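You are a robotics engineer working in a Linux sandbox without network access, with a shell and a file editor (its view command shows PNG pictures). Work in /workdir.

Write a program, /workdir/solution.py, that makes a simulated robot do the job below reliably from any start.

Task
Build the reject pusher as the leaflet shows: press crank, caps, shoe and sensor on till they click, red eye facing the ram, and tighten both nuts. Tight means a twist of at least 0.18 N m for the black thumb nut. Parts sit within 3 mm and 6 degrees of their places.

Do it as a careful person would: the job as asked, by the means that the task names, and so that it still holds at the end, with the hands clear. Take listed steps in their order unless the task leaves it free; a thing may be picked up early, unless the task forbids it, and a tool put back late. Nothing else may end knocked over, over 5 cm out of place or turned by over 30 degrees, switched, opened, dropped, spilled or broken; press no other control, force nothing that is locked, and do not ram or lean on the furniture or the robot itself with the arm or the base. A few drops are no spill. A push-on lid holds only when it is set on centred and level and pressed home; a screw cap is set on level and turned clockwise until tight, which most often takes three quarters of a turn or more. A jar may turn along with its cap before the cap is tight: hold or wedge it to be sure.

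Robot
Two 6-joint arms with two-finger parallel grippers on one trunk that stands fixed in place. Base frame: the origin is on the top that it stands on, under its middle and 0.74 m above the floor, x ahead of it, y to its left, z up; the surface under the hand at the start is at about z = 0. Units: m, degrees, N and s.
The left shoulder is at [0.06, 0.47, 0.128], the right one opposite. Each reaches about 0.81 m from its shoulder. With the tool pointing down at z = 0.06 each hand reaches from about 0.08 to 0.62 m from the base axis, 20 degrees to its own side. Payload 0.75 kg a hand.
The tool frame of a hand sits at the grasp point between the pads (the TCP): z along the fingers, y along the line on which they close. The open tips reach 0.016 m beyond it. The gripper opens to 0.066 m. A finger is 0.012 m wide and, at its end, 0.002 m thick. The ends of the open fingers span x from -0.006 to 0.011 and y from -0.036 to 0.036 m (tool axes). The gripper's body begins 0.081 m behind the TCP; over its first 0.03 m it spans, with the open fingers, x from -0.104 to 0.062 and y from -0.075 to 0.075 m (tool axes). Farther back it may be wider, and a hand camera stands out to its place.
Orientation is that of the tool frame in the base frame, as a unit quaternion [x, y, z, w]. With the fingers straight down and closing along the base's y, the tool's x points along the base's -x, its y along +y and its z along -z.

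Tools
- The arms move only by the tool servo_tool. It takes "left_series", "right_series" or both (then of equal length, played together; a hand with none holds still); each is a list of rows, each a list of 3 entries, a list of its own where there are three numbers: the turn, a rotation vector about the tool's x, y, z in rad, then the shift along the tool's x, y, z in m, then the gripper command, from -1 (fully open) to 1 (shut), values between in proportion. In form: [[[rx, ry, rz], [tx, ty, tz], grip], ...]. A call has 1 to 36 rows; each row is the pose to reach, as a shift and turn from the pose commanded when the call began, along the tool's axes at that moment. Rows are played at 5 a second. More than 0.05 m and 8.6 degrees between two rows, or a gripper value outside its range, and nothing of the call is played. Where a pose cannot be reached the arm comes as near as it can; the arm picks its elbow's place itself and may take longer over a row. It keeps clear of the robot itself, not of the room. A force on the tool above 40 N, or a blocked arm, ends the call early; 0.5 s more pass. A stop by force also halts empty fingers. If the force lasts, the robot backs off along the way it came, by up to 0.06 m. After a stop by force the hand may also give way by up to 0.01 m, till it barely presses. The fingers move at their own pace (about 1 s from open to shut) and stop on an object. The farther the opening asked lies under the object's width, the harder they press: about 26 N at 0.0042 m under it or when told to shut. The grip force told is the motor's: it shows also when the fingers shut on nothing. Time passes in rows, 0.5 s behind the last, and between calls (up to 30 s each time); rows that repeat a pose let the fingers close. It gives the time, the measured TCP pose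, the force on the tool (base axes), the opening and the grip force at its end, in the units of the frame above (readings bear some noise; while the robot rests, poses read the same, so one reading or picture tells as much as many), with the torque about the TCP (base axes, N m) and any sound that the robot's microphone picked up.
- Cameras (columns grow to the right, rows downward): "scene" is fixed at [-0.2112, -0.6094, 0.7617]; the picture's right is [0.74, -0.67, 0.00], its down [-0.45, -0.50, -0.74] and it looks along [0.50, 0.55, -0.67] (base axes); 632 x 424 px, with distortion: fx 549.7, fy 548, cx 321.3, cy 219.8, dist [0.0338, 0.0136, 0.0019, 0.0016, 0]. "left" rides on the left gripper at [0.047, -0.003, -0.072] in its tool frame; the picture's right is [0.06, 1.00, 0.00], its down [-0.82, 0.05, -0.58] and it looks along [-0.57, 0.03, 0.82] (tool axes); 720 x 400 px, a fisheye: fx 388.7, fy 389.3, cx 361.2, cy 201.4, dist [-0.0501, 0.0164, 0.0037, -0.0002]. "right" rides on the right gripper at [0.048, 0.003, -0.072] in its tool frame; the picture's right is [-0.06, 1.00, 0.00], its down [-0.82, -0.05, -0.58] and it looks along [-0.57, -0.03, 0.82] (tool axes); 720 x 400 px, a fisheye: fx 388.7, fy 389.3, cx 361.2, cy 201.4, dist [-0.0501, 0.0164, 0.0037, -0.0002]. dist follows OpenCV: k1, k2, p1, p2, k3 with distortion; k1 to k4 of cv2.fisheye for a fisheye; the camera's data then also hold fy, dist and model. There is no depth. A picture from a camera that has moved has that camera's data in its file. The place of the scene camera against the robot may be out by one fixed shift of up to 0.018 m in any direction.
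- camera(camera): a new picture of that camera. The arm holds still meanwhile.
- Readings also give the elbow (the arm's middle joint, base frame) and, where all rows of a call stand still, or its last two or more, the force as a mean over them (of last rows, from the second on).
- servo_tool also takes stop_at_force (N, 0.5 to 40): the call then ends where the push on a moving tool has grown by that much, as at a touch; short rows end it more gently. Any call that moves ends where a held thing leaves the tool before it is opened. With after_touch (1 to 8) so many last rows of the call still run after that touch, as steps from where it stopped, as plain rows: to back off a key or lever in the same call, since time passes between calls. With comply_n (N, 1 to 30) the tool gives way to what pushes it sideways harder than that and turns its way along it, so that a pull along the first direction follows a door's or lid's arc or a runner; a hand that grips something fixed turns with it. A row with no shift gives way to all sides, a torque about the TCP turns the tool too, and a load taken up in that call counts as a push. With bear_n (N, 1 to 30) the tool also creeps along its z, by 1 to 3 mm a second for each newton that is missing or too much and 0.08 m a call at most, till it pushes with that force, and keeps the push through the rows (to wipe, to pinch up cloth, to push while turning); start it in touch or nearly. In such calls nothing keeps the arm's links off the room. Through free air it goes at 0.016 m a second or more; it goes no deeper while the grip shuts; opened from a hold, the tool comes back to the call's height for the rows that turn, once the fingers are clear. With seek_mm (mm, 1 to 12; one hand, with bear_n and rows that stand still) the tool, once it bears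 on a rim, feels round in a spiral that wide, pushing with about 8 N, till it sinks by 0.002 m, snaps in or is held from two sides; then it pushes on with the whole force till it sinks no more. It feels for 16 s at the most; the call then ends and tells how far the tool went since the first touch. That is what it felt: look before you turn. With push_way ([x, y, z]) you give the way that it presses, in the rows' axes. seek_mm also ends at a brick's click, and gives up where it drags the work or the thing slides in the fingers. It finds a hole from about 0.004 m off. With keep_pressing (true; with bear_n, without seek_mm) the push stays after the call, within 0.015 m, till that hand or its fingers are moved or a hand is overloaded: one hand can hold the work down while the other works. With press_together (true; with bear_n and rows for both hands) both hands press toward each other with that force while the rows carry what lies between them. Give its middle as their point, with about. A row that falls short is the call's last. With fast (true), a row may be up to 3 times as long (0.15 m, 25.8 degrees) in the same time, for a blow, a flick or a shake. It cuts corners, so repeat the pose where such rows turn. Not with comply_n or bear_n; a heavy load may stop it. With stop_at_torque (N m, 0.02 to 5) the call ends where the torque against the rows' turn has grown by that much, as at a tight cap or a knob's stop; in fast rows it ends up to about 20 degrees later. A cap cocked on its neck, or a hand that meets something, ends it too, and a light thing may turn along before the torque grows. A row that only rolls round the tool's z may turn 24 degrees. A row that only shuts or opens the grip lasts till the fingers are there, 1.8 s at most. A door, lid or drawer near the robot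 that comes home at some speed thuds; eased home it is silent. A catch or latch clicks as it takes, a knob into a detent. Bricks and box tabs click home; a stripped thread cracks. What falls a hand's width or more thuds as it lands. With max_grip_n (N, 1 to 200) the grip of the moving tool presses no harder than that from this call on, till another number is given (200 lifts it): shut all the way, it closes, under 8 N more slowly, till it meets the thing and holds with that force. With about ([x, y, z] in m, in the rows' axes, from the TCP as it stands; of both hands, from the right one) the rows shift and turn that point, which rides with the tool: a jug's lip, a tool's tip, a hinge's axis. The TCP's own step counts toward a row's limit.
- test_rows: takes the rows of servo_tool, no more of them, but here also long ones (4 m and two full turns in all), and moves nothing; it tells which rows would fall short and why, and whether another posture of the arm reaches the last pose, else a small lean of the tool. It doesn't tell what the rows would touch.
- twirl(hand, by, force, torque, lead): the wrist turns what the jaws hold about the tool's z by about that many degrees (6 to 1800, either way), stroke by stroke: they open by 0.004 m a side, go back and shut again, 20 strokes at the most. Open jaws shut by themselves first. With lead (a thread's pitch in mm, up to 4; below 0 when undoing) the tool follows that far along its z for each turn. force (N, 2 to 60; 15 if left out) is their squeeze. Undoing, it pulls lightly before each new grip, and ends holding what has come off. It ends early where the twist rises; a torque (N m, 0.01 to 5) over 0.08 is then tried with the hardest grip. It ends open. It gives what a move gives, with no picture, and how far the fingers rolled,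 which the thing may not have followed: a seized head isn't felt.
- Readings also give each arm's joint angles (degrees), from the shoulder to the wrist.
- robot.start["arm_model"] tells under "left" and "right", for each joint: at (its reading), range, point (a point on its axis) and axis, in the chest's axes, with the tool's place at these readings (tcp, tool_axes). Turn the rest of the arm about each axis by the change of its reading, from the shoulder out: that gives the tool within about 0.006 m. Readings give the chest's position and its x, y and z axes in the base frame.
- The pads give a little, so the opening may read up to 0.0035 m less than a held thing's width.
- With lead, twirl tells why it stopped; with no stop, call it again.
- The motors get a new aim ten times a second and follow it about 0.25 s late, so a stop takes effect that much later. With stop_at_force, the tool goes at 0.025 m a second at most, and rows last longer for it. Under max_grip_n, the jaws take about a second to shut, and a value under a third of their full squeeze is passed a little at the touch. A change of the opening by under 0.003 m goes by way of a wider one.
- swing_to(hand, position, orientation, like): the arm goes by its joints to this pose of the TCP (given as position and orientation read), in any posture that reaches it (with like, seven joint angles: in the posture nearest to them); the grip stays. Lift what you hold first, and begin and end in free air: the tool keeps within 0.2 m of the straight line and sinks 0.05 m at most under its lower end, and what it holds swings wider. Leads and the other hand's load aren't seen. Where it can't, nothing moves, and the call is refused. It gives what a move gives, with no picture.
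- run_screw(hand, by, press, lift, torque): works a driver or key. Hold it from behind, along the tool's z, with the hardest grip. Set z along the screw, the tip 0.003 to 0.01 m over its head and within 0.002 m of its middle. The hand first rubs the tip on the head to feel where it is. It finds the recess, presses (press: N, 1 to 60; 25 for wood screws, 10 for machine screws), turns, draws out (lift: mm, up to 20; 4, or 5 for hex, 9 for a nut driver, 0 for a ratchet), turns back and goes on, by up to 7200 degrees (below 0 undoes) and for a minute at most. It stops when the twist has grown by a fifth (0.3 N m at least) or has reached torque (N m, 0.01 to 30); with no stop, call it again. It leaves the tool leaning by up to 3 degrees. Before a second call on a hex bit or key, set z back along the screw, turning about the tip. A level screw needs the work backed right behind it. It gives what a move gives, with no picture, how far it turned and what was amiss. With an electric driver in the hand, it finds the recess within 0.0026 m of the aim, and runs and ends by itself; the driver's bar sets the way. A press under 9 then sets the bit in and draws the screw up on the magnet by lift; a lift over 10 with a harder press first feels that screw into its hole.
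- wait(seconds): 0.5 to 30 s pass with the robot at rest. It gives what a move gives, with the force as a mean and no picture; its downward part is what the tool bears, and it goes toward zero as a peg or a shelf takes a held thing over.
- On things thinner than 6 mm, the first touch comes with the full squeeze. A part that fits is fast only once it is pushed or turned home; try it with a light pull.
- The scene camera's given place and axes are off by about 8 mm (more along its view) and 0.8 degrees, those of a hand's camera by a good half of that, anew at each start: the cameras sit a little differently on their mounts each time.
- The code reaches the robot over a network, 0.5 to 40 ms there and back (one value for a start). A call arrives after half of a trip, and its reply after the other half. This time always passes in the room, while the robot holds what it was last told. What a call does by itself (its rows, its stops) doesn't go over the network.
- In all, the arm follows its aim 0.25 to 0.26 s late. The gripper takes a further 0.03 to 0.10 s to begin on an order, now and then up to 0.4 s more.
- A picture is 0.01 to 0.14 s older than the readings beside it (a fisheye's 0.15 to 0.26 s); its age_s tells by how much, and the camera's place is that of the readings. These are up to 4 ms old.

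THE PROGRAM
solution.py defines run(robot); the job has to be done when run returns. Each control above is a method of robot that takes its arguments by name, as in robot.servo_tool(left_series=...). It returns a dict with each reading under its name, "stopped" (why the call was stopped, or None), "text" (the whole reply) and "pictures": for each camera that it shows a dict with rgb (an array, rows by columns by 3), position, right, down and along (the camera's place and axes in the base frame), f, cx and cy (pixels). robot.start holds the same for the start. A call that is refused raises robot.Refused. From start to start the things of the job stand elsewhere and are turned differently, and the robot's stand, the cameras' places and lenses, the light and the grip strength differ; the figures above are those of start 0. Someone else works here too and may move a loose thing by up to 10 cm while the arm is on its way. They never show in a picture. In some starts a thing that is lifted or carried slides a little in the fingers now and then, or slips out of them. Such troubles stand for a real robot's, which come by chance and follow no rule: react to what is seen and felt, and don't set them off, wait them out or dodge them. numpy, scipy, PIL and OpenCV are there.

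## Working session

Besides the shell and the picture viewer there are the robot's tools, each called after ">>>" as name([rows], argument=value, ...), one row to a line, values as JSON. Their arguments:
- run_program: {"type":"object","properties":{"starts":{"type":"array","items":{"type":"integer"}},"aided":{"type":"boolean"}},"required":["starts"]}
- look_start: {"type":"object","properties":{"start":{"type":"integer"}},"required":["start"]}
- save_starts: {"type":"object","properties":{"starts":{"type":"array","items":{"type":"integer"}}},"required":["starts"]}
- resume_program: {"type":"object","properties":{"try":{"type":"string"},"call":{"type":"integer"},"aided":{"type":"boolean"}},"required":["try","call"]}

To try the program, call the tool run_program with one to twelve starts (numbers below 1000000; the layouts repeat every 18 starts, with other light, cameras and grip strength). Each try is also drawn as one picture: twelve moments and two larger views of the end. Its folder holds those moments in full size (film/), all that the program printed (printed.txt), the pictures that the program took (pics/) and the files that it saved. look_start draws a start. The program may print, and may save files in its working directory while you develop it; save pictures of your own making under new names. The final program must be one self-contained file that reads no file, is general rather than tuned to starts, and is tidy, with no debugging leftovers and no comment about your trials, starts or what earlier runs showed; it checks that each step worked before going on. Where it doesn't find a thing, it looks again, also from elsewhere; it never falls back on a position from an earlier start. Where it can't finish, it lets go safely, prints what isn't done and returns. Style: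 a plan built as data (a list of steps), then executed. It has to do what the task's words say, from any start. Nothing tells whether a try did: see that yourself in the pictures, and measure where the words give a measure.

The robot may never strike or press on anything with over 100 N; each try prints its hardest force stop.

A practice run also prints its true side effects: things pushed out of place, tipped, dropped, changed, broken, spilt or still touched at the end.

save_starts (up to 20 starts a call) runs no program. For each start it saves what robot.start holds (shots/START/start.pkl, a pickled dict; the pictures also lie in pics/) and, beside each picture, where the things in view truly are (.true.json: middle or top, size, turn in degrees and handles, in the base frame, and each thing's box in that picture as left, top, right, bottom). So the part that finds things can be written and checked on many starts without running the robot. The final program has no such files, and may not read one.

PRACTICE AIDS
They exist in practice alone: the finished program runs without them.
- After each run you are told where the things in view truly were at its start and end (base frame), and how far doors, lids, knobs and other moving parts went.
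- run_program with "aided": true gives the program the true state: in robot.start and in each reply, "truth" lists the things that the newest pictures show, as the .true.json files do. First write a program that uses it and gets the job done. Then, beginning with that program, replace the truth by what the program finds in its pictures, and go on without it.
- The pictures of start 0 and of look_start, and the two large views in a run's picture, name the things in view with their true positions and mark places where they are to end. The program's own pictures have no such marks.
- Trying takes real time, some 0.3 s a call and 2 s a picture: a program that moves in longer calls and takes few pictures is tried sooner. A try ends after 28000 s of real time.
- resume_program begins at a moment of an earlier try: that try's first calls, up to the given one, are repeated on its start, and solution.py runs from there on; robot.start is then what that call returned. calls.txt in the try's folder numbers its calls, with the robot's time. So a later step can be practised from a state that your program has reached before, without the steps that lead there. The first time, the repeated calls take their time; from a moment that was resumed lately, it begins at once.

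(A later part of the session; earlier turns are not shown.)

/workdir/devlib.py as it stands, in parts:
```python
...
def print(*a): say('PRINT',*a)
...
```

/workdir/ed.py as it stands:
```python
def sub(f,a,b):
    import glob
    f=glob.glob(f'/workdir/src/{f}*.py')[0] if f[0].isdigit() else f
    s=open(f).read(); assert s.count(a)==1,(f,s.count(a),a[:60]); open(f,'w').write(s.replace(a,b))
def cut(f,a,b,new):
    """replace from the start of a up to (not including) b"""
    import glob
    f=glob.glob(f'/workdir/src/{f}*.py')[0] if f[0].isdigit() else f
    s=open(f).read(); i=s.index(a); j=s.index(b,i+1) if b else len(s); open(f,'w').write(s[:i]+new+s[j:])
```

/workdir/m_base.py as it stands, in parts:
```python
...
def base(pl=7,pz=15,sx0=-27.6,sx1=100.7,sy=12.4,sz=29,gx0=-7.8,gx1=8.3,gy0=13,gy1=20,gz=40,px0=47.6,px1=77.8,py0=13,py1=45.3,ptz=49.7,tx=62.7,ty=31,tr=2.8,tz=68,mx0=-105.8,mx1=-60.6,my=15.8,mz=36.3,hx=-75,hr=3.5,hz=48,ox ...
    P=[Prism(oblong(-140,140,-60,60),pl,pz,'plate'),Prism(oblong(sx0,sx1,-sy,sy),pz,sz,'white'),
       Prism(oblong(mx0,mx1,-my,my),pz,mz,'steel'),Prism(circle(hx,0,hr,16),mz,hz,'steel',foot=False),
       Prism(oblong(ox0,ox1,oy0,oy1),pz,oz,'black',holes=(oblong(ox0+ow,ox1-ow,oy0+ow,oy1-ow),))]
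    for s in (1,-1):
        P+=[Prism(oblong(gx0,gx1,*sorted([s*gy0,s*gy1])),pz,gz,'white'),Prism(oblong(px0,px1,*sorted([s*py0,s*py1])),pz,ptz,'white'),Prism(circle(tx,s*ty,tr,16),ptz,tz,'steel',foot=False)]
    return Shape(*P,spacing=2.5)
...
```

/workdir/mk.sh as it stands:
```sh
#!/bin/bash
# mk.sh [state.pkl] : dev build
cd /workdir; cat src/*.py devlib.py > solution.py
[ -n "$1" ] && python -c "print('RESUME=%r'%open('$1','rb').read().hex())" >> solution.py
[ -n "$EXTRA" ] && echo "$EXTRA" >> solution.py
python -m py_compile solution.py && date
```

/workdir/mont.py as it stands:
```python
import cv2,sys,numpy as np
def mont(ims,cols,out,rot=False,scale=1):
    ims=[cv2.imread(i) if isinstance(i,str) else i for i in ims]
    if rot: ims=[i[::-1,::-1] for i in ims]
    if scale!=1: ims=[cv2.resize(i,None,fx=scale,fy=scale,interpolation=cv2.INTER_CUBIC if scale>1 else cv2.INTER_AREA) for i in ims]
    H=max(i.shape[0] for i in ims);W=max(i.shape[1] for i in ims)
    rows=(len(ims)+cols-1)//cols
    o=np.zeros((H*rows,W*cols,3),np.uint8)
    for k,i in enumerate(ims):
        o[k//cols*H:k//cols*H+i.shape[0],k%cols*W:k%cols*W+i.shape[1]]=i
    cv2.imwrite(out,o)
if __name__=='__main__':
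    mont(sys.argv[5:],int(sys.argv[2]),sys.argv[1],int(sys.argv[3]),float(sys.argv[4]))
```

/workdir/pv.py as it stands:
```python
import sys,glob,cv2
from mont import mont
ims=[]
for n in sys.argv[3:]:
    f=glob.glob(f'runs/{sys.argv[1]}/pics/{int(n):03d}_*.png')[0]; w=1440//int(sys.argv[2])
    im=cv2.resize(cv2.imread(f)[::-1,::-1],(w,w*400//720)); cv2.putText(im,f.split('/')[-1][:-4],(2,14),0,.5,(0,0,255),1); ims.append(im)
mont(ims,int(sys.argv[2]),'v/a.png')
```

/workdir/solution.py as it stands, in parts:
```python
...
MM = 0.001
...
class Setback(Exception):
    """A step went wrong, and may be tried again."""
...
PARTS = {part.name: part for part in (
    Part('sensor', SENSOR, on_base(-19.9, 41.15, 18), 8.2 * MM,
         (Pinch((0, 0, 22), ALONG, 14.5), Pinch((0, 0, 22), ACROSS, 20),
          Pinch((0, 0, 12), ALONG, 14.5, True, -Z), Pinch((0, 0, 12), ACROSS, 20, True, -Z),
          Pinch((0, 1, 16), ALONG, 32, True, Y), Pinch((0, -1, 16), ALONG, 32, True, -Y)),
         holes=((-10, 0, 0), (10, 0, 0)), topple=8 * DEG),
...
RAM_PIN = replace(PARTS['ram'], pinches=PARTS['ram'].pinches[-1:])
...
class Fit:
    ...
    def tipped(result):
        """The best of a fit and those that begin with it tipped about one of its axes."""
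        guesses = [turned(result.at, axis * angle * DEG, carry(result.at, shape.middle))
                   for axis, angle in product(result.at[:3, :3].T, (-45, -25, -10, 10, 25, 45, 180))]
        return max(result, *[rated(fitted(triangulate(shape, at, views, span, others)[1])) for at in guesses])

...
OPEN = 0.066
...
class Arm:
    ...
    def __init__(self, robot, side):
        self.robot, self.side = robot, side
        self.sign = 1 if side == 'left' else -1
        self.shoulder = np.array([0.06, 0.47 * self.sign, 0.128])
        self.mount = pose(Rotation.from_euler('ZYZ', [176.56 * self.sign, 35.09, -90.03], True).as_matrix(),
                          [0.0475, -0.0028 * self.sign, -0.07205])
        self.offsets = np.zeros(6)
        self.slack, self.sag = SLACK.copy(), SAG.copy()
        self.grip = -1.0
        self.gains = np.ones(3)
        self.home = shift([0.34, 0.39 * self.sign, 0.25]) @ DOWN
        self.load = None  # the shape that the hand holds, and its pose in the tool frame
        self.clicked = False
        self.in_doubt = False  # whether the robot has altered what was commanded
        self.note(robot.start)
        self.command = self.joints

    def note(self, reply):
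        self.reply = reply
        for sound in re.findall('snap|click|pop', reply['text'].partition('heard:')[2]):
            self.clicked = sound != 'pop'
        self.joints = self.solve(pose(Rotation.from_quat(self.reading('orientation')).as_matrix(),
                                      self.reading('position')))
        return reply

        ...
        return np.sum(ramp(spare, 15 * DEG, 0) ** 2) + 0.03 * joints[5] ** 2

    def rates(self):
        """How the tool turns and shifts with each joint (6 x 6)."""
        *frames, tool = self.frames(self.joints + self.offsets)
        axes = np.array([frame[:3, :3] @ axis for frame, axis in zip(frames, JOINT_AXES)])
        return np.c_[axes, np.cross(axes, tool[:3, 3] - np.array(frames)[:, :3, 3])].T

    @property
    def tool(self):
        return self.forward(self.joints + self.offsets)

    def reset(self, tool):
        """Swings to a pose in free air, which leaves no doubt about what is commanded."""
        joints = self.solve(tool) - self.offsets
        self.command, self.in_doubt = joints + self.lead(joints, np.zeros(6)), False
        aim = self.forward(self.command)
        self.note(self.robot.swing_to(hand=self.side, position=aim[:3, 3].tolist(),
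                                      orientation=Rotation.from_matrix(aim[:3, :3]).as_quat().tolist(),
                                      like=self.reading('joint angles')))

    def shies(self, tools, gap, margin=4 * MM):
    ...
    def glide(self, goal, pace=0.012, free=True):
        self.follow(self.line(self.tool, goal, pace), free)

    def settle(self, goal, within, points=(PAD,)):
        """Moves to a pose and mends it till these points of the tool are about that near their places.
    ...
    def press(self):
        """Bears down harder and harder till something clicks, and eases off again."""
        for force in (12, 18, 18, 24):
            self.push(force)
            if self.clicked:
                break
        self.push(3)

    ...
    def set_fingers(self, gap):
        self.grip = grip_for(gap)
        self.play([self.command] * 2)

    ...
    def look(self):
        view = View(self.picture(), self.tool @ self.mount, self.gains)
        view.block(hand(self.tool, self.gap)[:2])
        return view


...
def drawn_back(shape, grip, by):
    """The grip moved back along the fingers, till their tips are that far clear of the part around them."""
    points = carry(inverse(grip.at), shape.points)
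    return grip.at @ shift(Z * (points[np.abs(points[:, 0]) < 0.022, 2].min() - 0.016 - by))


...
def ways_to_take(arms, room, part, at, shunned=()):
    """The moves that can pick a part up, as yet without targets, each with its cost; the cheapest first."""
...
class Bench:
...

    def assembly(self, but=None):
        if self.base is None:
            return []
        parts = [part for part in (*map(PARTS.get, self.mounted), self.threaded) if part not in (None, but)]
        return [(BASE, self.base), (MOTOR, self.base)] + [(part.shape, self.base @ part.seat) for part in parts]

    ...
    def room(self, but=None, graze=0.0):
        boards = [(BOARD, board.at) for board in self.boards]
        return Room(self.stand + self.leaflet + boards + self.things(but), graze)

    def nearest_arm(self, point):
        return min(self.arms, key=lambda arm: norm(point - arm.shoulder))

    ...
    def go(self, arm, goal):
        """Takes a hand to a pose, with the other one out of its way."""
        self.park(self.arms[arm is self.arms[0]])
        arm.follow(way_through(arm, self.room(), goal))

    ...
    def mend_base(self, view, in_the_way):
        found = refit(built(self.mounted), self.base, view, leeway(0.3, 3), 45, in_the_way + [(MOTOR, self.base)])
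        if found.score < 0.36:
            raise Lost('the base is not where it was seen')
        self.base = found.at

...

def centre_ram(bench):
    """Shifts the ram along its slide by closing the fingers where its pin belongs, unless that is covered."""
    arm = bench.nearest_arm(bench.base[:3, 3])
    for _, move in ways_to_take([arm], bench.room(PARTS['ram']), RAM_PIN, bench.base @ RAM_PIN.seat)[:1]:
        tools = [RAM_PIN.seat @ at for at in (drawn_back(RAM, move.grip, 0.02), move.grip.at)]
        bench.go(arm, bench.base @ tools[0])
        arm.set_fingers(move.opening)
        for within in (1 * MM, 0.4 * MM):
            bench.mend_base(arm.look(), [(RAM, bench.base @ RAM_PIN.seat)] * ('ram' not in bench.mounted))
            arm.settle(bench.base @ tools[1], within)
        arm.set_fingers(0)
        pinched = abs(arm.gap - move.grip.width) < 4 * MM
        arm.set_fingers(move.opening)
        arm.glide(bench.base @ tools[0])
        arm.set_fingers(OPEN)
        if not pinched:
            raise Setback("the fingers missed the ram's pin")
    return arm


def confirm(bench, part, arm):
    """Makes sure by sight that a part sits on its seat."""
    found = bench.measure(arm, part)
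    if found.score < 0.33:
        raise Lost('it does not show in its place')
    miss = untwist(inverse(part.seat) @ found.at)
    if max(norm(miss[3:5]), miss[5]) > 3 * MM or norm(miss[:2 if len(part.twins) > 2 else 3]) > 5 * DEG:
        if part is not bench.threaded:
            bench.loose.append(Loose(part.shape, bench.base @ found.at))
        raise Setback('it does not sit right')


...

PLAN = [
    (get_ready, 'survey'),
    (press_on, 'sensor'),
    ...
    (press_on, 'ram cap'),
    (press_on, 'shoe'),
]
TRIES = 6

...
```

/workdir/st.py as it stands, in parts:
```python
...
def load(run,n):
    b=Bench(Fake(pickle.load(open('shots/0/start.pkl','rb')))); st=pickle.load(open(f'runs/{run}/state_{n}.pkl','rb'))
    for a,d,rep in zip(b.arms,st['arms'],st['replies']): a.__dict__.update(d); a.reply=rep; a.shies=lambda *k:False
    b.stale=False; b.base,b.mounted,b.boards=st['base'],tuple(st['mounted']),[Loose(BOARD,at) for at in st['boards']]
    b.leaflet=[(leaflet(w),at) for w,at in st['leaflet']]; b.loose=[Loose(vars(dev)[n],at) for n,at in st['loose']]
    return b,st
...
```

View /workdir/v/a.png

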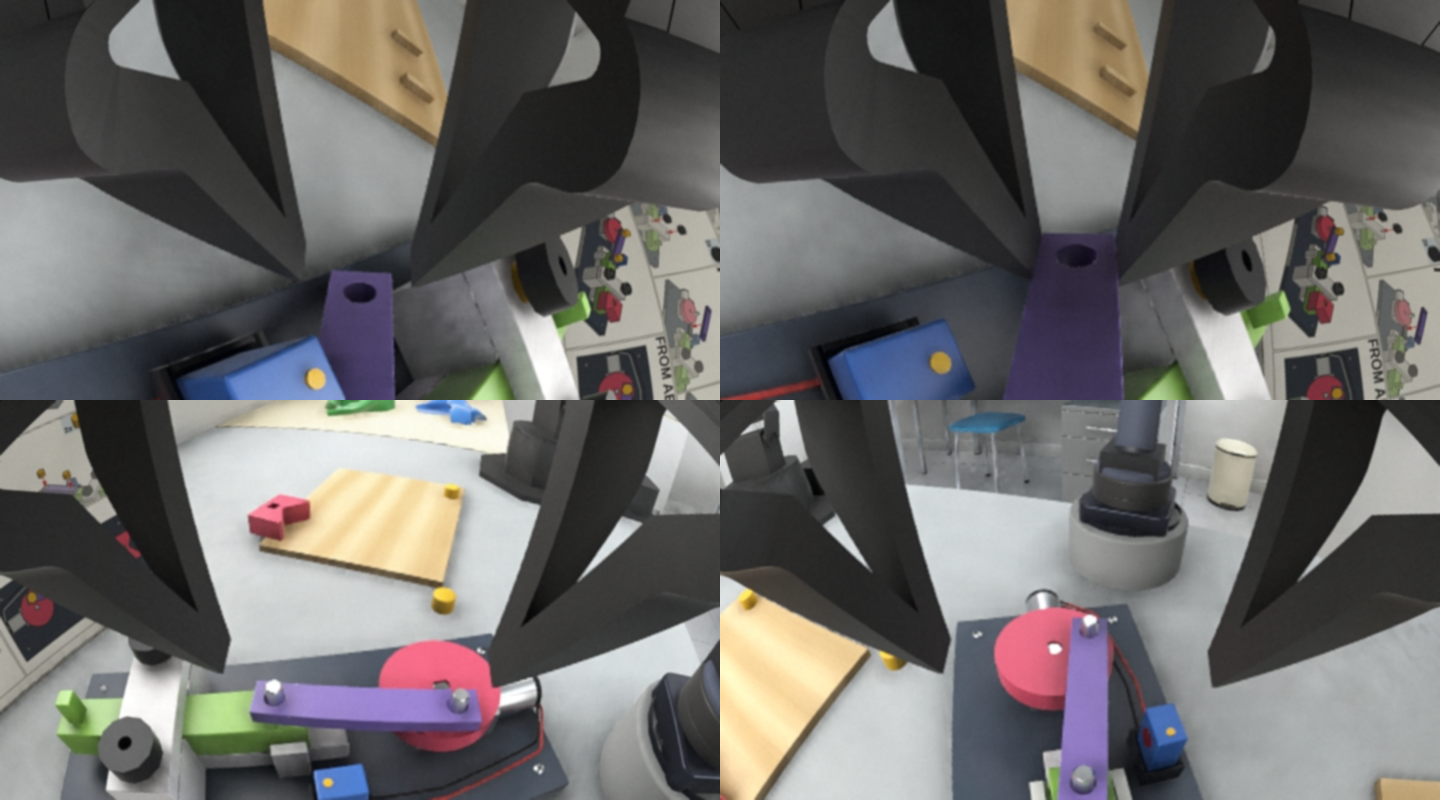

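```bash
cd /workdir && for f in runs/0{25,26,28,31,32,33}*/log.txt; do grep -q "Not done" $f || echo $(( $(grep -c "heard:.*snap" $f) - $(grep -c "heard:.*pop" $f) )); done | sort | uniq -c; grep -h "heard" runs/*/log.txt | sed 's/.*heard/heard/' | cut -c1-60 | sort | uniq -c | sort -rn | head
python3 - <<'E'
from ed import *
sub('50','''        self.clicked = False
        self.in_doubt''','''        self.clicked = False
        self.clicks = 0  # how many more clicks than pops its moves have made
        self.in_doubt''')
sub('50','''            self.clicked = sound != 'pop'
''','''            self.clicked = sound != 'pop'
            self.clicks += 1 if self.clicked else -1
''')
sub('70','''    def assembly(self, but=None):''','''    @property
    def latched(self):
        """How many parts have clicked on and not popped loose again."""
        return sum(arm.clicks for arm in self.arms)

    def assembly(self, but=None):''')
cut('80','def centre_ram(bench):','def confirm(','''def pinch_in_place(bench, part, press=False):
    """Closes the fingers on a part at its seat, unless that is covered, and presses on it if asked. Gives the arm."""
    arm, own = bench.nearest_arm(bench.base[:3, 3]), PARTS[part.name]
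    takes = ways_to_take([arm], bench.room(own), part, bench.base @ part.seat)
    for move in [move for _, move in takes if not (press and move.grip.spare)][:1]:
        tools = [part.seat @ at for at in (drawn_back(part.shape, move.grip, 0.02), move.grip.at)]
        bench.go(arm, bench.base @ tools[0])
        arm.set_fingers(move.opening)
        for within in (1 * MM, 0.4 * MM):
            bench.mend_base(arm.look(), [(part.shape, bench.base @ part.seat)] * (part.name not in bench.mounted))
            arm.settle(bench.base @ tools[1], within)
        arm.clicked = False
        arm.set_fingers(0)
        pinched = abs(arm.gap - move.grip.width) < 4 * MM
        if press and pinched and not arm.clicked:
            arm.press()
        arm.set_fingers(move.opening)
        arm.glide(bench.base @ tools[0])
        arm.set_fingers(OPEN)
        if not pinched:
            raise Setback(f'the fingers missed the {part.name}')
    return arm


def centre_ram(bench):
    """Shifts the ram along its slide by closing the fingers where its pin belongs."""
    return pinch_in_place(bench, RAM_PIN)


''')
sub('80','''    arm, own = bench.nearest_arm(bench.base[:3, 3]), PARTS[part.name]
    takes = ways_to_take([arm], bench.room(own), part''','''    arm = bench.nearest_arm(bench.base[:3, 3])
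    takes = ways_to_take([arm], bench.room(PARTS[part.name]), part''')
sub('90','''PLAN = [
''','''def press_home(bench, _part, _tried):
    """Presses the parts again in turn, where one has popped loose since its own step."""
    names = [name for action, name in PLAN if action is press_on]
    for name in names:
        if bench.latched < len(names):
            pinch_in_place(bench, PARTS[name], press=True)
    if bench.latched < len(names):
        raise Setback('a part has popped loose')


PLAN = [
''')
sub('90','''    (press_on, 'shoe'),
''','''    (press_on, 'shoe'),
    (press_home, 'check of the clicks'),
''')
st=pickle.load(open('/workdir/st174.pkl','rb')); st['arms'][0]['clicks']=2; pickle.dump(st,open('/workdir/st174.pkl','wb'))
E
cat src/*.py > solution.py; python3 tidy.py; ls runs/049_start174/*.pkl; tail -3 runs/049_start174/calls.txt; head -2 runs/049_start174/calls.txt
```

```text
     36 5
    403 heard: snap
     13 heard: thud
     12 heard: pop
      5 heard: snap']
lines 1996 long [] trailing []
unused top [] dupes []
undefined []
suspicious [(1967, "print(f'{name}: {setback}')"), (1986, "print(f'standing clear: {setback}')"), (1995, "print('Not done:', ', '.join(name for _, name in steps))")]
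runs/049_start174/log.pkl
runs/049_start174/mot.pkl
runs/049_start174/state_147.pkl
runs/049_start174/state_181.pkl
runs/049_start174/state_376.pkl
runs/049_start174/state_4.pkl
1704 1915.6 s servo_tool
1705 1915.6 s camera
1706 1921.1 s servo_tool
1 0.0 s camera
2 1.4 s swing_togrep: runs/032*/log.txt: No such file or directory
grep: runs/032*/log.txt: No such file or directory
grep: runs/032*/log.txt: No such file or directory
bash: -  : arithmetic syntax error: operand expected (error token is "-  ")
Traceback (most recent call last):
  File "<stdin>", line 66, in <module>
NameError: name 'pickle' is not defined. Did you forget to import 'pickle'?
```

```bash
cd /workdir && python3 - <<'E'
import pickle
st=pickle.load(open('/workdir/st174.pkl','rb')); st['arms'][0]['clicks']=2; pickle.dump(st,open('/workdir/st174.pkl','wb'))
E
EXTRA='
def _fresh(r,b,robot):
    for a in b.arms:
        a.note(robot.start); a.reset(a.home); a.set_fingers(OPEN)
    b.stale=True
hook(Bench,"__init__",_fresh)
hook(None,"pinch_in_place",lambda r,b,p,**k: say("PINCHED",p.name,b.latched),lambda b,p,**k: say("PINCH",p.name,b.latched))
def every(bench,_p,_t):
    for n in ("sensor","crank","crank cap","ram cap","shoe"): pinch_in_place(bench,PARTS[n],press=True)
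PLAN.append((every,"every"))
' ./mk.sh st174.pkl
```

```text
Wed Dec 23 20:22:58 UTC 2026
```

>>> resume_program(try="047_start174", call=1289)

```text
start 174: the program ran to its end; ended at 2075 s after 501 calls; force stops 0; side effects: none; picture: runs/050_start174/film.png
truly, at the start (base frame, m): pusher base with its motor middle [0.224, 0.031, 0.034], turned 28.0 degrees; green ram middle [0.326, 0.489, 0.018], turned 5.0 degrees; purple link middle [0.303, 0.266, 0.019], turned -90.0 degrees; white bridge middle [0.17, -0.375, 0.005], turned -88.0 degrees; pink crank disc middle [0.172, 0.311, 0.021], turned 83.0 degrees; yellow pin cap middle [0.174, -0.119, 0.007], turned 68.0 degrees; yellow pin cap middle [0.192, -0.316, 0.015], turned -55.0 degrees; black thumb nut middle [0.242, -0.236, 0.016], turned -63.0 degrees; black thumb nut middle [0.134, -0.285, 0.008], turned 79.0 degrees; pink pusher shoe middle [0.345, -0.181, 0.018], turned 172.0 degrees; blue sensor middle [0.393, 0.367, 0.016], turned 88.0 degrees; left parts board of the reject pusher middle [0.263, 0.314, 0.008], turned -90.0 degrees; right parts board of the reject pusher middle [0.263, -0.246, 0.004], turned -90.0 degrees; leaflet middle [0.547, 0.104, 0.133], turned -105.0 degrees
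truly, at the end (base frame, m): pusher base with its motor middle [0.229, 0.032, 0.034], turned 29.0 degrees; green ram middle [0.28, 0.06, 0.046], turned 29.0 degrees; purple link middle [0.194, 0.023, 0.052], turned -164.0 degrees; white bridge middle [0.284, 0.063, 0.053], turned -151.0 degrees; pink crank disc middle [0.164, -0.003, 0.05], turned 28.0 degrees; yellow pin cap middle [0.155, 0.012, 0.063], turned 34.0 degrees; yellow pin cap middle [0.232, 0.033, 0.063], turned 3.0 degrees; black thumb nut middle [0.269, 0.089, 0.066], turned -85.0 degrees; black thumb nut middle [0.299, 0.035, 0.066], turned 32.0 degrees; pink pusher shoe middle [0.333, 0.089, 0.058], turned 28.0 degrees; blue sensor middle [0.192, 0.059, 0.034], turned 29.0 degrees; left parts board of the reject pusher middle [0.263, 0.314, 0.008], turned -90.0 degrees; right parts board of the reject pusher middle [0.263, -0.246, 0.004], turned -90.0 degrees; leaflet middle [0.547, 0.104, 0.133], turned -105.0 degrees
```

```bash
cd /workdir && cat src/*.py > solution.py; d=$(ls -d runs/050*); grep -E "heard|PRINT|STEP|CRASH" $d/log.txt | cut -c1-160 | head -14; sed -n '/STEP check/,$p' $d/log.txt | grep -v refit | cut -c1-160
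```

```text
[4|1363s|p-1] STEP link cpu 0 rss 96 20:23:13
[147|1679s|p49] STEP crank cap cpu 50 rss 215 20:27:40
[178|1748s|p57]   ~ heard: snap
[186|1762s|p59] STEP ram cap cpu 64 rss 215 20:29:19
[368|1820s|p67]   ~ heard: snap
[376|1834s|p69] STEP shoe cpu 74 rss 215 20:30:57
[411|1904s|p77]   ~ heard: snap
[419|1921s|p79] STEP check of the clicks cpu 82 rss 215 20:32:51
[419|1921s|p79] STEP every cpu 82 rss 215 20:32:51
[446|1977s|p83]   ~ heard: pop
[447|1979s|p83]   ~ heard: snap
[419|1921s|p79] STEP check of the clicks cpu 82 rss 215 20:32:51
[419|1921s|p79] STEP every cpu 82 rss 215 20:32:51
[419|1921s|p79] PINCH sensor 5
[432|1946s|p81]   push 12 z 53.1 [3.9, -8.8, 23.5]
[433|1947s|p81]   push 18 z 53.1 [0.4, -1.8, 23.8]
[434|1949s|p81]   push 18 z 53.1 [3.2, -7.1, 27.8]
[435|1950s|p81]   push 24 z 52.9 [5.7, -13.4, 35.6]
[436|1952s|p81]   push 3 z 52.9 [2.6, -5.7, 13.2]
[439|1958s|p81] PINCHED sensor 5
[439|1958s|p81] PINCH crank 5
[446|1977s|p83]   ~ heard: pop
[447|1979s|p83]   ~ heard: snap
[447|1979s|p83]   push 12 z 55.5 [-0.1, 5.2, 14.0]
[448|1980s|p83]   push 3 z 55.4 [3.5, -9.9, 16.2]
[451|1985s|p83] PINCHED crank 5
[451|1985s|p83] PINCH crank cap 5
[460|2000s|p85]   push 12 z 76.8 [-1.5, 5.4, 14.8]
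[461|2002s|p85]   push 18 z 76.5 [2.0, -4.2, 22.8]
[462|2003s|p85]   push 18 z 76.3 [0.2, 1.3, 22.7]
[463|2005s|p85]   push 24 z 75.1 [-2.8, 8.1, 22.6]
[464|2006s|p85]   push 3 z 75.0 [2.4, -13.3, 14.7]
[467|2012s|p85] PINCHED crank cap 5
[467|2012s|p85] PINCH ram cap 5
[475|2027s|p87]   push 12 z 77.8 [1.2, -2.4, 18.6]
[476|2028s|p87]   push 18 z 77.4 [3.5, -9.4, 25.6]
[477|2030s|p87]   push 18 z 76.9 [3.5, -8.5, 26.6]
[478|2031s|p87]   push 24 z 75.4 [1.2, -2.1, 25.9]
[479|2033s|p87]   push 3 z 75.3 [2.1, -6.0, 12.8]
[482|2038s|p87] PINCHED ram cap 5
[482|2038s|p87] PINCH shoe 5
[493|2060s|p89]   push 12 z 71.6 [0.5, 0.4, 16.5]
[494|2062s|p89]   push 18 z 71.3 [2.8, -1.7, 23.0]
[495|2064s|p89]   push 18 z 71.3 [2.4, -3.2, 25.2]
[496|2065s|p89]   push 24 z 71.3 [-1.3, 2.2, 27.7]
[497|2066s|p89]   push 3 z 71.3 [-0.5, 0.7, 9.5]
[500|2071s|p89] PINCHED shoe 5
[501|2075s|p89] END cpu 114
```

```bash
cd /workdir && cat src/*.py > solution.py && python3 tidy.py && cp solution.py final_051.py && cp -r src src_v051 && md5sum solution.py
```

```text
lines 1996 long [] trailing []
unused top [] dupes []
undefined []
suspicious [(1967, "print(f'{name}: {setback}')"), (1986, "print(f'standing clear: {setback}')"), (1995, "print('Not done:', ', '.join(name for _, name in steps))")]
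15ea0e26f65e18578eb8292fbd9e9d6c  solution.py
```

>>> run_program(starts=[138,102,90,92,93,94,96,97,99,100])

```text
start 138: the program ran to its end; ended at 1485 s after 1413 calls; force stops 0; side effects: none; picture: runs/051_start138/film.png
truly, at the start (base frame, m): pusher base with its motor middle [0.224, 0.031, 0.034], turned 28.0 degrees; green ram middle [0.326, 0.489, 0.018], turned 5.0 degrees; purple link middle [0.303, 0.266, 0.019], turned -90.0 degrees; white bridge middle [0.17, -0.375, 0.005], turned -88.0 degrees; pink crank disc middle [0.172, 0.311, 0.021], turned 83.0 degrees; yellow pin cap middle [0.174, -0.119, 0.007], turned 68.0 degrees; yellow pin cap middle [0.192, -0.316, 0.015], turned -55.0 degrees; black thumb nut middle [0.242, -0.236, 0.016], turned -63.0 degrees; black thumb nut middle [0.134, -0.285, 0.008], turned 79.0 degrees; pink pusher shoe middle [0.345, -0.181, 0.018], turned 172.0 degrees; blue sensor middle [0.393, 0.367, 0.016], turned 88.0 degrees; left parts board of the reject pusher middle [0.263, 0.314, 0.008], turned -90.0 degrees; right parts board of the reject pusher middle [0.263, -0.246, 0.004], turned -90.0 degrees; leaflet middle [0.547, 0.104, 0.133], turned -105.0 degrees
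truly, at the end (base frame, m): pusher base with its motor middle [0.224, 0.031, 0.034], turned 28.0 degrees; green ram middle [0.276, 0.058, 0.046], turned 28.0 degrees; purple link middle [0.188, 0.021, 0.052], turned 15.0 degrees; white bridge middle [0.279, 0.06, 0.053], turned -152.0 degrees; pink crank disc middle [0.158, -0.004, 0.05], turned 26.0 degrees; yellow pin cap middle [0.15, 0.012, 0.063], turned 21.0 degrees; yellow pin cap middle [0.227, 0.032, 0.063], turned -12.0 degrees; black thumb nut middle [0.264, 0.087, 0.066], turned -136.0 degrees; black thumb nut middle [0.293, 0.032, 0.066], turned 35.0 degrees; pink pusher shoe middle [0.33, 0.087, 0.058], turned 28.0 degrees; blue sensor middle [0.187, 0.058, 0.034], turned 28.0 degrees; left parts board of the reject pusher middle [0.263, 0.314, 0.008], turned -90.0 degrees; right parts board of the reject pusher middle [0.263, -0.246, 0.004], turned -90.0 degrees; leaflet middle [0.547, 0.104, 0.133], turned -105.0 degrees

start 102: the program ran to its end; ended at 1397 s after 1348 calls; force stops 0; side effects: none; picture: runs/051_start102/film.png
truly, at the start (base frame, m): pusher base with its motor middle [0.224, 0.031, 0.034], turned 28.0 degrees; green ram middle [0.326, 0.489, 0.018], turned 5.0 degrees; purple link middle [0.303, 0.266, 0.019], turned -90.0 degrees; white bridge middle [0.17, -0.375, 0.005], turned -88.0 degrees; pink crank disc middle [0.172, 0.311, 0.021], turned 83.0 degrees; yellow pin cap middle [0.174, -0.119, 0.007], turned 68.0 degrees; yellow pin cap middle [0.192, -0.316, 0.015], turned -55.0 degrees; black thumb nut middle [0.242, -0.236, 0.016], turned -63.0 degrees; black thumb nut middle [0.134, -0.285, 0.008], turned 79.0 degrees; pink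 pusher shoe middle [0.345, -0.181, 0.018], turned 172.0 degrees; blue sensor middle [0.393, 0.367, 0.016], turned 88.0 degrees; left parts board of the reject pusher middle [0.263, 0.314, 0.008], turned -90.0 degrees; leaflet middle [0.547, 0.104, 0.133], turned -105.0 degrees; right parts board of the reject pusher middle [0.263, -0.246, 0.004], turned -90.0 degrees
truly, at the end (base frame, m): pusher base with its motor middle [0.224, 0.033, 0.034], turned 29.0 degrees; green ram middle [0.274, 0.061, 0.046], turned 29.0 degrees; purple link middle [0.188, 0.023, 0.052], turned 16.0 degrees; white bridge middle [0.279, 0.063, 0.053], turned -151.0 degrees; pink crank disc middle [0.158, -0.003, 0.05], turned 28.0 degrees; yellow pin cap middle [0.15, 0.013, 0.063], turned 18.0 degrees; yellow pin cap middle [0.226, 0.034, 0.063], turned 0.0 degrees; black thumb nut middle [0.263, 0.09, 0.066], turned -81.0 degrees; black thumb nut middle [0.293, 0.035, 0.066], turned 6.0 degrees; pink pusher shoe middle [0.327, 0.09, 0.058], turned 29.0 degrees; blue sensor middle [0.187, 0.059, 0.034], turned 29.0 degrees; left parts board of the reject pusher middle [0.263, 0.314, 0.008], turned -90.0 degrees; right parts board of the reject pusher middle [0.263, -0.246, 0.004], turned -90.0 degrees; leaflet middle [0.547, 0.104, 0.133], turned -105.0 degrees

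start 90: the program ran to its end; ended at 1213 s after 854 calls; force stops 0; side effects: none; picture: runs/051_start90/film.png
truly, at the start (base frame, m): pusher base with its motor middle [0.269, 0.033, 0.034], turned -88.0 degrees; green ram middle [0.109, 0.065, 0.018], turned 118.0 degrees; purple link middle [0.304, 0.274, 0.019], turned -90.0 degrees; white bridge middle [0.117, -0.091, 0.005], turned -14.0 degrees; pink crank disc middle [0.116, 0.207, 0.014], turned -122.0 degrees; yellow pin cap middle [0.163, -0.266, 0.007], turned -100.0 degrees; yellow pin cap middle [0.182, -0.311, 0.015], turned -156.0 degrees; black thumb nut middle [0.44, -0.316, 0.008], turned 43.0 degrees; black thumb nut middle [0.333, -0.421, 0.008], turned -17.0 degrees; pink pusher shoe middle [0.355, -0.284, 0.017], turned 80.0 degrees; blue sensor middle [0.461, 0.298, 0.016], turned 47.0 degrees; right parts board of the reject pusher middle [0.263, -0.246, 0.004], turned -90.0 degrees; leaflet middle [0.528, -0.041, 0.133], turned -82.0 degrees; left parts board of the reject pusher middle [0.264, 0.322, 0.008], turned -90.0 degrees
truly, at the end (base frame, m): pusher base with its motor middle [0.268, 0.033, 0.034], turned -88.0 degrees; green ram middle [0.271, -0.024, 0.046], turned -88.0 degrees; purple link middle [0.276, 0.07, 0.052], turned -101.0 degrees; white bridge middle [0.271, -0.028, 0.053], turned -88.0 degrees; pink crank disc middle [0.265, 0.108, 0.05], turned -88.0 degrees; yellow pin cap middle [0.283, 0.109, 0.063], turned 16.0 degrees; yellow pin cap middle [0.268, 0.031, 0.063], turned 107.0 degrees; black thumb nut middle [0.301, -0.028, 0.066], turned 115.0 degrees; black thumb nut middle [0.239, -0.03, 0.066], turned -7.0 degrees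; pink pusher shoe middle [0.273, -0.085, 0.058], turned -88.0 degrees; blue sensor middle [0.308, 0.054, 0.034], turned -88.0 degrees; left parts board of the reject pusher middle [0.264, 0.322, 0.008], turned -90.0 degrees; right parts board of the reject pusher middle [0.263, -0.246, 0.004], turned -90.0 degrees; leaflet middle [0.528, -0.041, 0.133], turned -82.0 degrees

start 92: the program ran to its end; ended at 1708 s after 1584 calls; force stops 0; side effects: none; picture: runs/051_start92/film.png
truly, at the start (base frame, m): pusher base with its motor middle [0.255, 0.02, 0.034], turned -87.0 degrees; green ram middle [0.389, 0.311, 0.018], turned -82.0 degrees; purple link middle [0.303, 0.266, 0.019], turned -90.0 degrees; white bridge middle [0.335, -0.419, 0.005], turned -104.0 degrees; pink crank disc middle [0.283, 0.493, 0.014], turned 100.0 degrees; yellow pin cap middle [0.15, -0.085, 0.007], turned -80.0 degrees; yellow pin cap middle [0.035, -0.248, 0.007], turned 33.0 degrees; black thumb nut middle [0.232, -0.409, 0.008], turned 28.0 degrees; black thumb nut middle [0.357, -0.093, 0.008], turned 80.0 degrees; pink pusher shoe middle [0.216, -0.286, 0.018], turned 27.0 degrees; blue sensor middle [0.257, 0.249, 0.024], turned 55.0 degrees; leaflet middle [0.517, 0.013, 0.133], turned -91.0 degrees; right parts board of the reject pusher middle [0.263, -0.246, 0.004], turned -90.0 degrees; left parts board of the reject pusher middle [0.263, 0.314, 0.008], turned -90.0 degrees
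truly, at the end (base frame, m): pusher base with its motor middle [0.254, 0.019, 0.034], turned -88.0 degrees; green ram middle [0.256, -0.04, 0.046], turned -88.0 degrees; purple link middle [0.262, 0.055, 0.052], turned -101.0 degrees; white bridge middle [0.257, -0.042, 0.053], turned -87.0 degrees; pink crank disc middle [0.251, 0.094, 0.05], turned -88.0 degrees; yellow pin cap middle [0.269, 0.095, 0.063], turned 110.0 degrees; yellow pin cap middle [0.254, 0.015, 0.063], turned 102.0 degrees; black thumb nut middle [0.225, -0.044, 0.066], turned 66.0 degrees; black thumb nut middle [0.287, -0.042, 0.066], turned 112.0 degrees; pink pusher shoe middle [0.258, -0.101, 0.058], turned -88.0 degrees; blue sensor middle [0.294, 0.041, 0.034], turned -88.0 degrees; left parts board of the reject pusher middle [0.263, 0.314, 0.008], turned -90.0 degrees; right parts board of the reject pusher middle [0.263, -0.246, 0.004], turned -90.0 degrees; leaflet middle [0.517, 0.013, 0.133], turned -91.0 degrees
ram cap: it has moved
ram cap: it is not where it was seen

start 93: the program ran to its end; ended at 1269 s after 1783 calls; force stops 0; side effects: none; picture: runs/051_start93/film.png
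truly, at the start (base frame, m): pusher base with its motor middle [0.213, -0.016, 0.034], turned -90.0 degrees; green ram middle [0.085, 0.202, 0.024], turned -169.0 degrees; purple link middle [0.235, 0.222, 0.019], turned -98.0 degrees; white bridge middle [0.413, -0.346, 0.005], turned -142.0 degrees; pink crank disc middle [0.176, 0.333, 0.022], turned -86.0 degrees; yellow pin cap middle [0.074, -0.316, 0.007], turned 95.0 degrees; yellow pin cap middle [0.163, -0.343, 0.015], turned 83.0 degrees; black thumb nut middle [0.307, -0.188, 0.011], turned 156.0 degrees; black thumb nut middle [0.079, -0.269, 0.008], turned 114.0 degrees; pink pusher shoe middle [0.219, -0.21, 0.018], turned 50.0 degrees; blue sensor middle [0.199, 0.204, 0.024], turned -107.0 degrees; leaflet middle [0.479, 0.066, 0.133], turned -78.0 degrees; left parts board of the reject pusher middle [0.202, 0.275, 0.008], turned -98.0 degrees; right parts board of the reject pusher middle [0.223, -0.301, 0.004], turned -90.0 degrees
truly, at the end (base frame, m): pusher base with its motor middle [0.212, -0.017, 0.034], turned -90.0 degrees; green ram middle [0.212, -0.074, 0.046], turned -90.0 degrees; purple link middle [0.221, 0.019, 0.052], turned -103.0 degrees; white bridge middle [0.212, -0.079, 0.053], turned -90.0 degrees; pink crank disc middle [0.213, 0.058, 0.05], turned -91.0 degrees; yellow pin cap middle [0.231, 0.058, 0.063], turned -57.0 degrees; yellow pin cap middle [0.212, -0.019, 0.063], turned 73.0 degrees; black thumb nut middle [0.243, -0.079, 0.066], turned 86.0 degrees; black thumb nut middle [0.181, -0.079, 0.066], turned 63.0 degrees; pink pusher shoe middle [0.212, -0.135, 0.058], turned -90.0 degrees; blue sensor middle [0.253, 0.003, 0.034], turned -90.0 degrees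; right parts board of the reject pusher middle [0.222, -0.302, 0.004], turned -90.0 degrees; left parts board of the reject pusher middle [0.202, 0.275, 0.008], turned -98.0 degrees; leaflet middle [0.479, 0.066, 0.133], turned -78.0 degrees

start 94: the program ran to its end; ended at 1559 s after 1245 calls; force stops 0; side effects: none; picture: runs/051_start94/film.png
truly, at the start (base frame, m): pusher base with its motor middle [0.232, -0.021, 0.034], turned -94.0 degrees; green ram middle [0.372, 0.266, 0.018], turned -43.0 degrees; purple link middle [0.253, 0.216, 0.019], turned -90.0 degrees; white bridge middle [0.149, -0.229, 0.013], turned -152.0 degrees; pink crank disc middle [0.257, 0.434, 0.014], turned -107.0 degrees; yellow pin cap middle [0.286, -0.459, 0.007], turned -33.0 degrees; yellow pin cap middle [0.024, -0.216, 0.007], turned 120.0 degrees; black thumb nut middle [0.106, -0.001, 0.008], turned -117.0 degrees; black thumb nut middle [0.387, -0.389, 0.008], turned -100.0 degrees; pink pusher shoe middle [-0.006, -0.149, 0.01], turned -178.0 degrees; blue sensor middle [0.196, 0.293, 0.024], turned 94.0 degrees; leaflet middle [0.474, -0.086, 0.133], turned -108.0 degrees; left parts board of the reject pusher middle [0.213, 0.264, 0.008], turned -90.0 degrees; right parts board of the reject pusher middle [0.207, -0.288, 0.004], turned -89.0 degrees
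truly, at the end (base frame, m): pusher base with its motor middle [0.23, -0.029, 0.034], turned -95.0 degrees; green ram middle [0.226, -0.086, 0.046], turned -95.0 degrees; purple link middle [0.242, 0.006, 0.052], turned -108.0 degrees; white bridge middle [0.225, -0.091, 0.053], turned 85.0 degrees; pink crank disc middle [0.237, 0.046, 0.05], turned -96.0 degrees; yellow pin cap middle [0.23, -0.032, 0.063], turned 39.0 degrees; yellow pin cap middle [0.255, 0.044, 0.063], turned -114.0 degrees; black thumb nut middle [0.256, -0.093, 0.066], turned -58.0 degrees; black thumb nut middle [0.194, -0.088, 0.066], turned -96.0 degrees; pink pusher shoe middle [0.22, -0.147, 0.058], turned -95.0 degrees; blue sensor middle [0.273, -0.013, 0.034], turned -95.0 degrees; right parts board of the reject pusher middle [0.207, -0.288, 0.004], turned -89.0 degrees; left parts board of the reject pusher middle [0.213, 0.264, 0.008], turned -90.0 degrees; leaflet middle [0.474, -0.086, 0.133], turned -108.0 degrees
first nut: the base is not where it was seen

start 96: the program ran to its end; ended at 1603 s after 1123 calls; force stops 0; side effects: none; picture: runs/051_start96/film.png
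truly, at the start (base frame, m): pusher base with its motor middle [0.303, 0.038, 0.034], turned -91.0 degrees; green ram middle [0.375, 0.4, 0.023], turned -119.0 degrees; purple link middle [0.303, 0.266, 0.019], turned -90.0 degrees; white bridge middle [0.294, -0.205, 0.013], turned -8.0 degrees; pink crank disc middle [0.264, 0.465, 0.014], turned -116.0 degrees; yellow pin cap middle [0.326, -0.329, 0.015], turned 179.0 degrees; yellow pin cap middle [0.22, -0.401, 0.007], turned -20.0 degrees; black thumb nut middle [0.259, -0.34, 0.016], turned -149.0 degrees; black thumb nut middle [0.17, -0.011, 0.008], turned 53.0 degrees; pink pusher shoe middle [0.393, -0.236, 0.01], turned 144.0 degrees; blue sensor middle [0.379, 0.223, 0.01], turned -12.0 degrees; left parts board of the reject pusher middle [0.263, 0.314, 0.008], turned -90.0 degrees; leaflet middle [0.55, 0.038, 0.133], turned -80.0 degrees; right parts board of the reject pusher middle [0.248, -0.24, 0.004], turned -82.0 degrees
truly, at the end (base frame, m): pusher base with its motor middle [0.302, 0.037, 0.034], turned -91.0 degrees; green ram middle [0.301, -0.02, 0.046], turned -91.0 degrees; purple link middle [0.311, 0.073, 0.052], turned -104.0 degrees; white bridge middle [0.301, -0.025, 0.053], turned -91.0 degrees; pink crank disc middle [0.303, 0.112, 0.05], turned -92.0 degrees; yellow pin cap middle [0.321, 0.111, 0.063], turned 61.0 degrees; yellow pin cap middle [0.301, 0.035, 0.063], turned -101.0 degrees; black thumb nut middle [0.27, -0.024, 0.066], turned -162.0 degrees; black thumb nut middle [0.332, -0.025, 0.066], turned 53.0 degrees; pink pusher shoe middle [0.3, -0.081, 0.058], turned -91.0 degrees; blue sensor middle [0.343, 0.056, 0.034], turned -91.0 degrees; left parts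 board of the reject pusher middle [0.263, 0.314, 0.008], turned -90.0 degrees; right parts board of the reject pusher middle [0.25, -0.243, 0.004], turned -83.0 degrees; leaflet middle [0.55, 0.038, 0.133], turned -80.0 degrees
ram: it has moved
ram: it is not where it was seen

start 97: the program ran to its end; ended at 1252 s after 931 calls; force stops 0; side effects: none; picture: runs/051_start97/film.png
truly, at the start (base frame, m): pusher base with its motor middle [0.212, -0.012, 0.034], turned -90.0 degrees; green ram middle [0.114, 0.193, 0.025], turned 6.0 degrees; purple link middle [0.245, 0.227, 0.019], turned -78.0 degrees; white bridge middle [0.245, -0.286, 0.013], turned -98.0 degrees; pink crank disc middle [0.131, 0.28, 0.022], turned 93.0 degrees; yellow pin cap middle [0.33, -0.299, 0.007], turned 92.0 degrees; yellow pin cap middle [0.284, -0.386, 0.015], turned -92.0 degrees; black thumb nut middle [0.321, -0.146, 0.008], turned -25.0 degrees; black thumb nut middle [0.136, -0.238, 0.016], turned -38.0 degrees; pink pusher shoe middle [0.087, -0.121, 0.01], turned 33.0 degrees; blue sensor middle [0.378, 0.285, 0.016], turned -51.0 degrees; leaflet middle [0.466, -0.094, 0.133], turned -93.0 degrees; left parts board of the reject pusher middle [0.195, 0.266, 0.008], turned -78.0 degrees; right parts board of the reject pusher middle [0.208, -0.288, 0.004], turned -87.0 degrees
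truly, at the end (base frame, m): pusher base with its motor middle [0.211, -0.012, 0.034], turned -91.0 degrees; green ram middle [0.211, -0.07, 0.046], turned -91.0 degrees; purple link middle [0.221, 0.024, 0.052], turned -103.0 degrees; white bridge middle [0.212, -0.074, 0.053], turned -90.0 degrees; pink crank disc middle [0.212, 0.063, 0.05], turned -91.0 degrees; yellow pin cap middle [0.23, 0.062, 0.063], turned -105.0 degrees; yellow pin cap middle [0.212, -0.015, 0.063], turned -42.0 degrees; black thumb nut middle [0.242, -0.075, 0.066], turned 10.0 degrees; black thumb nut middle [0.18, -0.074, 0.066], turned -84.0 degrees; pink pusher shoe middle [0.211, -0.131, 0.058], turned -91.0 degrees; blue sensor middle [0.253, 0.007, 0.034], turned -90.0 degrees; right parts board of the reject pusher middle [0.208, -0.288, 0.004], turned -87.0 degrees; left parts board of the reject pusher middle [0.195, 0.266, 0.008], turned -78.0 degrees; leaflet middle [0.466, -0.094, 0.133], turned -93.0 degrees

start 99: the program ran to its end; ended at 1566 s after 1311 calls; force stops 0; side effects: none; picture: runs/051_start99/film.png
truly, at the start (base frame, m): pusher base with its motor middle [0.236, 0.034, 0.034], turned 34.0 degrees; green ram middle [0.133, 0.302, 0.023], turned 160.0 degrees; purple link middle [0.303, 0.266, 0.019], turned -90.0 degrees; white bridge middle [0.171, -0.338, 0.012], turned 2.0 degrees; pink crank disc middle [0.436, 0.299, 0.014], turned -84.0 degrees; yellow pin cap middle [0.252, -0.348, 0.009], turned 171.0 degrees; yellow pin cap middle [0.298, -0.387, 0.007], turned -128.0 degrees; black thumb nut middle [0.437, -0.305, 0.008], turned -49.0 degrees; black thumb nut middle [0.224, -0.412, 0.008], turned 8.0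 degrees; pink pusher shoe middle [0.141, -0.208, 0.014], turned 141.0 degrees; blue sensor middle [0.179, 0.392, 0.024], turned -113.0 degrees; leaflet middle [0.54, -0.044, 0.133], turned -79.0 degrees; right parts board of the reject pusher middle [0.25, -0.231, 0.004], turned -96.0 degrees; left parts board of the reject pusher middle [0.263, 0.314, 0.008], turned -90.0 degrees
truly, at the end (base frame, m): pusher base with its motor middle [0.236, 0.035, 0.034], turned 34.0 degrees; green ram middle [0.284, 0.068, 0.046], turned 34.0 degrees; purple link middle [0.201, 0.022, 0.052], turned 21.0 degrees; white bridge middle [0.287, 0.07, 0.053], turned -146.0 degrees; pink crank disc middle [0.174, -0.007, 0.05], turned 34.0 degrees; yellow pin cap middle [0.163, 0.008, 0.063], turned 55.0 degrees; yellow pin cap middle [0.239, 0.037, 0.063], turned 21.0 degrees; black thumb nut middle [0.27, 0.095, 0.066], turned -89.0 degrees; black thumb nut middle [0.304, 0.044, 0.066], turned 179.0 degrees; pink pusher shoe middle [0.335, 0.102, 0.058], turned 34.0 degrees; blue sensor middle [0.196, 0.058, 0.034], turned 34.0 degrees; left parts board of the reject pusher middle [0.263, 0.314, 0.008], turned -90.0 degrees; right parts board of the reject pusher middle [0.25, -0.231, 0.004], turned -96.0 degrees; leaflet middle [0.54, -0.044, 0.133], turned -79.0 degrees

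start 100: the program ran to its end; ended at 1301 s after 1246 calls; force stops 0; side effects: none; picture: runs/051_start100/film.png
truly, at the start (base frame, m): pusher base with its motor middle [0.28, 0.031, 0.034], turned -98.0 degrees; green ram middle [0.229, 0.323, 0.026], turned 51.0 degrees; purple link middle [0.303, 0.266, 0.019], turned -90.0 degrees; white bridge middle [0.045, -0.184, 0.005], turned 145.0 degrees; pink crank disc middle [0.436, 0.371, 0.014], turned -28.0 degrees; yellow pin cap middle [0.097, -0.295, 0.007], turned -41.0 degrees; yellow pin cap middle [0.36, -0.188, 0.007], turned 162.0 degrees; black thumb nut middle [0.216, -0.328, 0.016], turned -13.0 degrees; black thumb nut middle [0.306, -0.333, 0.016], turned -58.0 degrees; pink pusher shoe middle [0.133, -0.141, 0.01], turned 161.0 degrees; blue sensor middle [0.083, 0.244, 0.016], turned -62.0 degrees; leaflet middle [0.522, 0.053, 0.133], turned -97.0 degrees; left parts board of the reject pusher middle [0.263, 0.314, 0.008], turned -90.0 degrees; right parts board of the reject pusher middle [0.263, -0.246, 0.004], turned -90.0 degrees
truly, at the end (base frame, m): pusher base with its motor middle [0.279, 0.03, 0.034], turned -99.0 degrees; green ram middle [0.271, -0.026, 0.046], turned -98.0 degrees; purple link middle [0.294, 0.065, 0.052], turned -112.0 degrees; white bridge middle [0.271, -0.03, 0.053], turned 81.0 degrees; pink crank disc middle [0.291, 0.104, 0.05], turned -99.0 degrees; yellow pin cap middle [0.279, 0.028, 0.063], turned 54.0 degrees; yellow pin cap middle [0.308, 0.102, 0.063], turned -100.0 degrees; black thumb nut middle [0.24, -0.026, 0.066], turned -53.0 degrees; black thumb nut middle [0.301, -0.036, 0.066], turned -18.0 degrees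; pink pusher shoe middle [0.262, -0.086, 0.058], turned -99.0 degrees; blue sensor middle [0.323, 0.044, 0.034], turned -98.0 degrees; left parts board of the reject pusher middle [0.263, 0.314, 0.008], turned -90.0 degrees; right parts board of the reject pusher middle [0.266, -0.242, 0.004], turned -89.0 degrees; leaflet middle [0.522, 0.053, 0.133], turned -97.0 degrees
```

```bash
cd /workdir && cat endchk.py; head -2 ends43.txt; grep swing runs/051_start94/calls.txt | tr '\n' ';'; python3 - <<'E'
import glob,os
d='/workdir/runs/051_start94'
calls=[l.split() for l in open(d+'/calls.txt')]
cams=[int(c[0]) for c in calls if c[-1]=='camera']
fs=sorted([os.path.basename(f) for f in glob.glob(d+'/pics/*.png') if not os.path.basename(f).startswith('000')],key=lambda f:int(f.split('_')[0]))
sw=[int(c[0]) for c in calls if c[-1]=='swing_to' and int(c[0])>20]
k=sum(c<sw[0] for c in cams); print(list(zip(cams,fs))[k-9:k])
os.system('cd /workdir && python3 pv.py 051_start94 3 '+' '.join(f.split('_')[0] for f in fs[k-9:k]))
E
```

```text
import numpy as np,sys
# start: base ram link bridge crank shoe sensor (x y yaw) | caps | nuts
D=open(sys.argv[1]).read()
S=[(58,0,0,360),(-36,9,-13,180),(62.4,0,0,180),(-75,0,0,360),(119,0,0,360),(-20,41,0,360)]
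for l in D.strip().split('\n'):
    n,r=l.split(':'); a,c,u=[np.array(p.split(),float) for p in r.split('|')]
    a=a.reshape(-1,3); b=a[0]; t=np.radians(b[2]); R=np.array([[np.cos(t),np.sin(t)],[-np.sin(t),np.cos(t)]])
    d=[np.linalg.norm(R@(p[:2]-b[:2])-s[:2]) for p,s in zip(a[1:],S)]
    y=[abs((p[2]-b[2]-s[2]+s[3]/2)%s[3]-s[3]/2) for p,s in zip(a[1:],S)]
    for pts,ss in((c,[(-75,18),(3,0)]),(u,[(62.4,31),(62.4,-31)])):
        d+=[min(np.linalg.norm(R@(p-b[:2])-s) for s in ss) for p in pts.reshape(-1,2)]
    print(n,len(d),'parts, worst %.1f mm %.0f deg'%(max(d),max(y)))
4127:281 28 -83 289 -29 -82 285 65 -96 289 -34 -82 271 103 -83 297 -89 -82 319 53 -82|289 105 282 26|320 -29 258 -37
18850:231 -21 -94 228 -78 -94 243 14 -107 227 -82 86 237 54 -94 223 -139 -94 274 -4 -94|231 -23 255 52|258 -85 196 -81
2 2.0 s swing_to;4 4.2 s swing_to;6 5.5 s swing_to;9 7.9 s swing_to;11 10.1 s swing_to;13 11.4 s swing_to;465 646.7 s swing_to;467 648.8 s swing_to;[(405, '445_right.png'), (409, '449_right.png'), (411, '451_right.png'), (413, '453_right.png'), (426, '467_right.png'), (435, '476_right.png'), (441, '482_right.png'), (449, '490_right.png'), (461, '503_right.png')]
```

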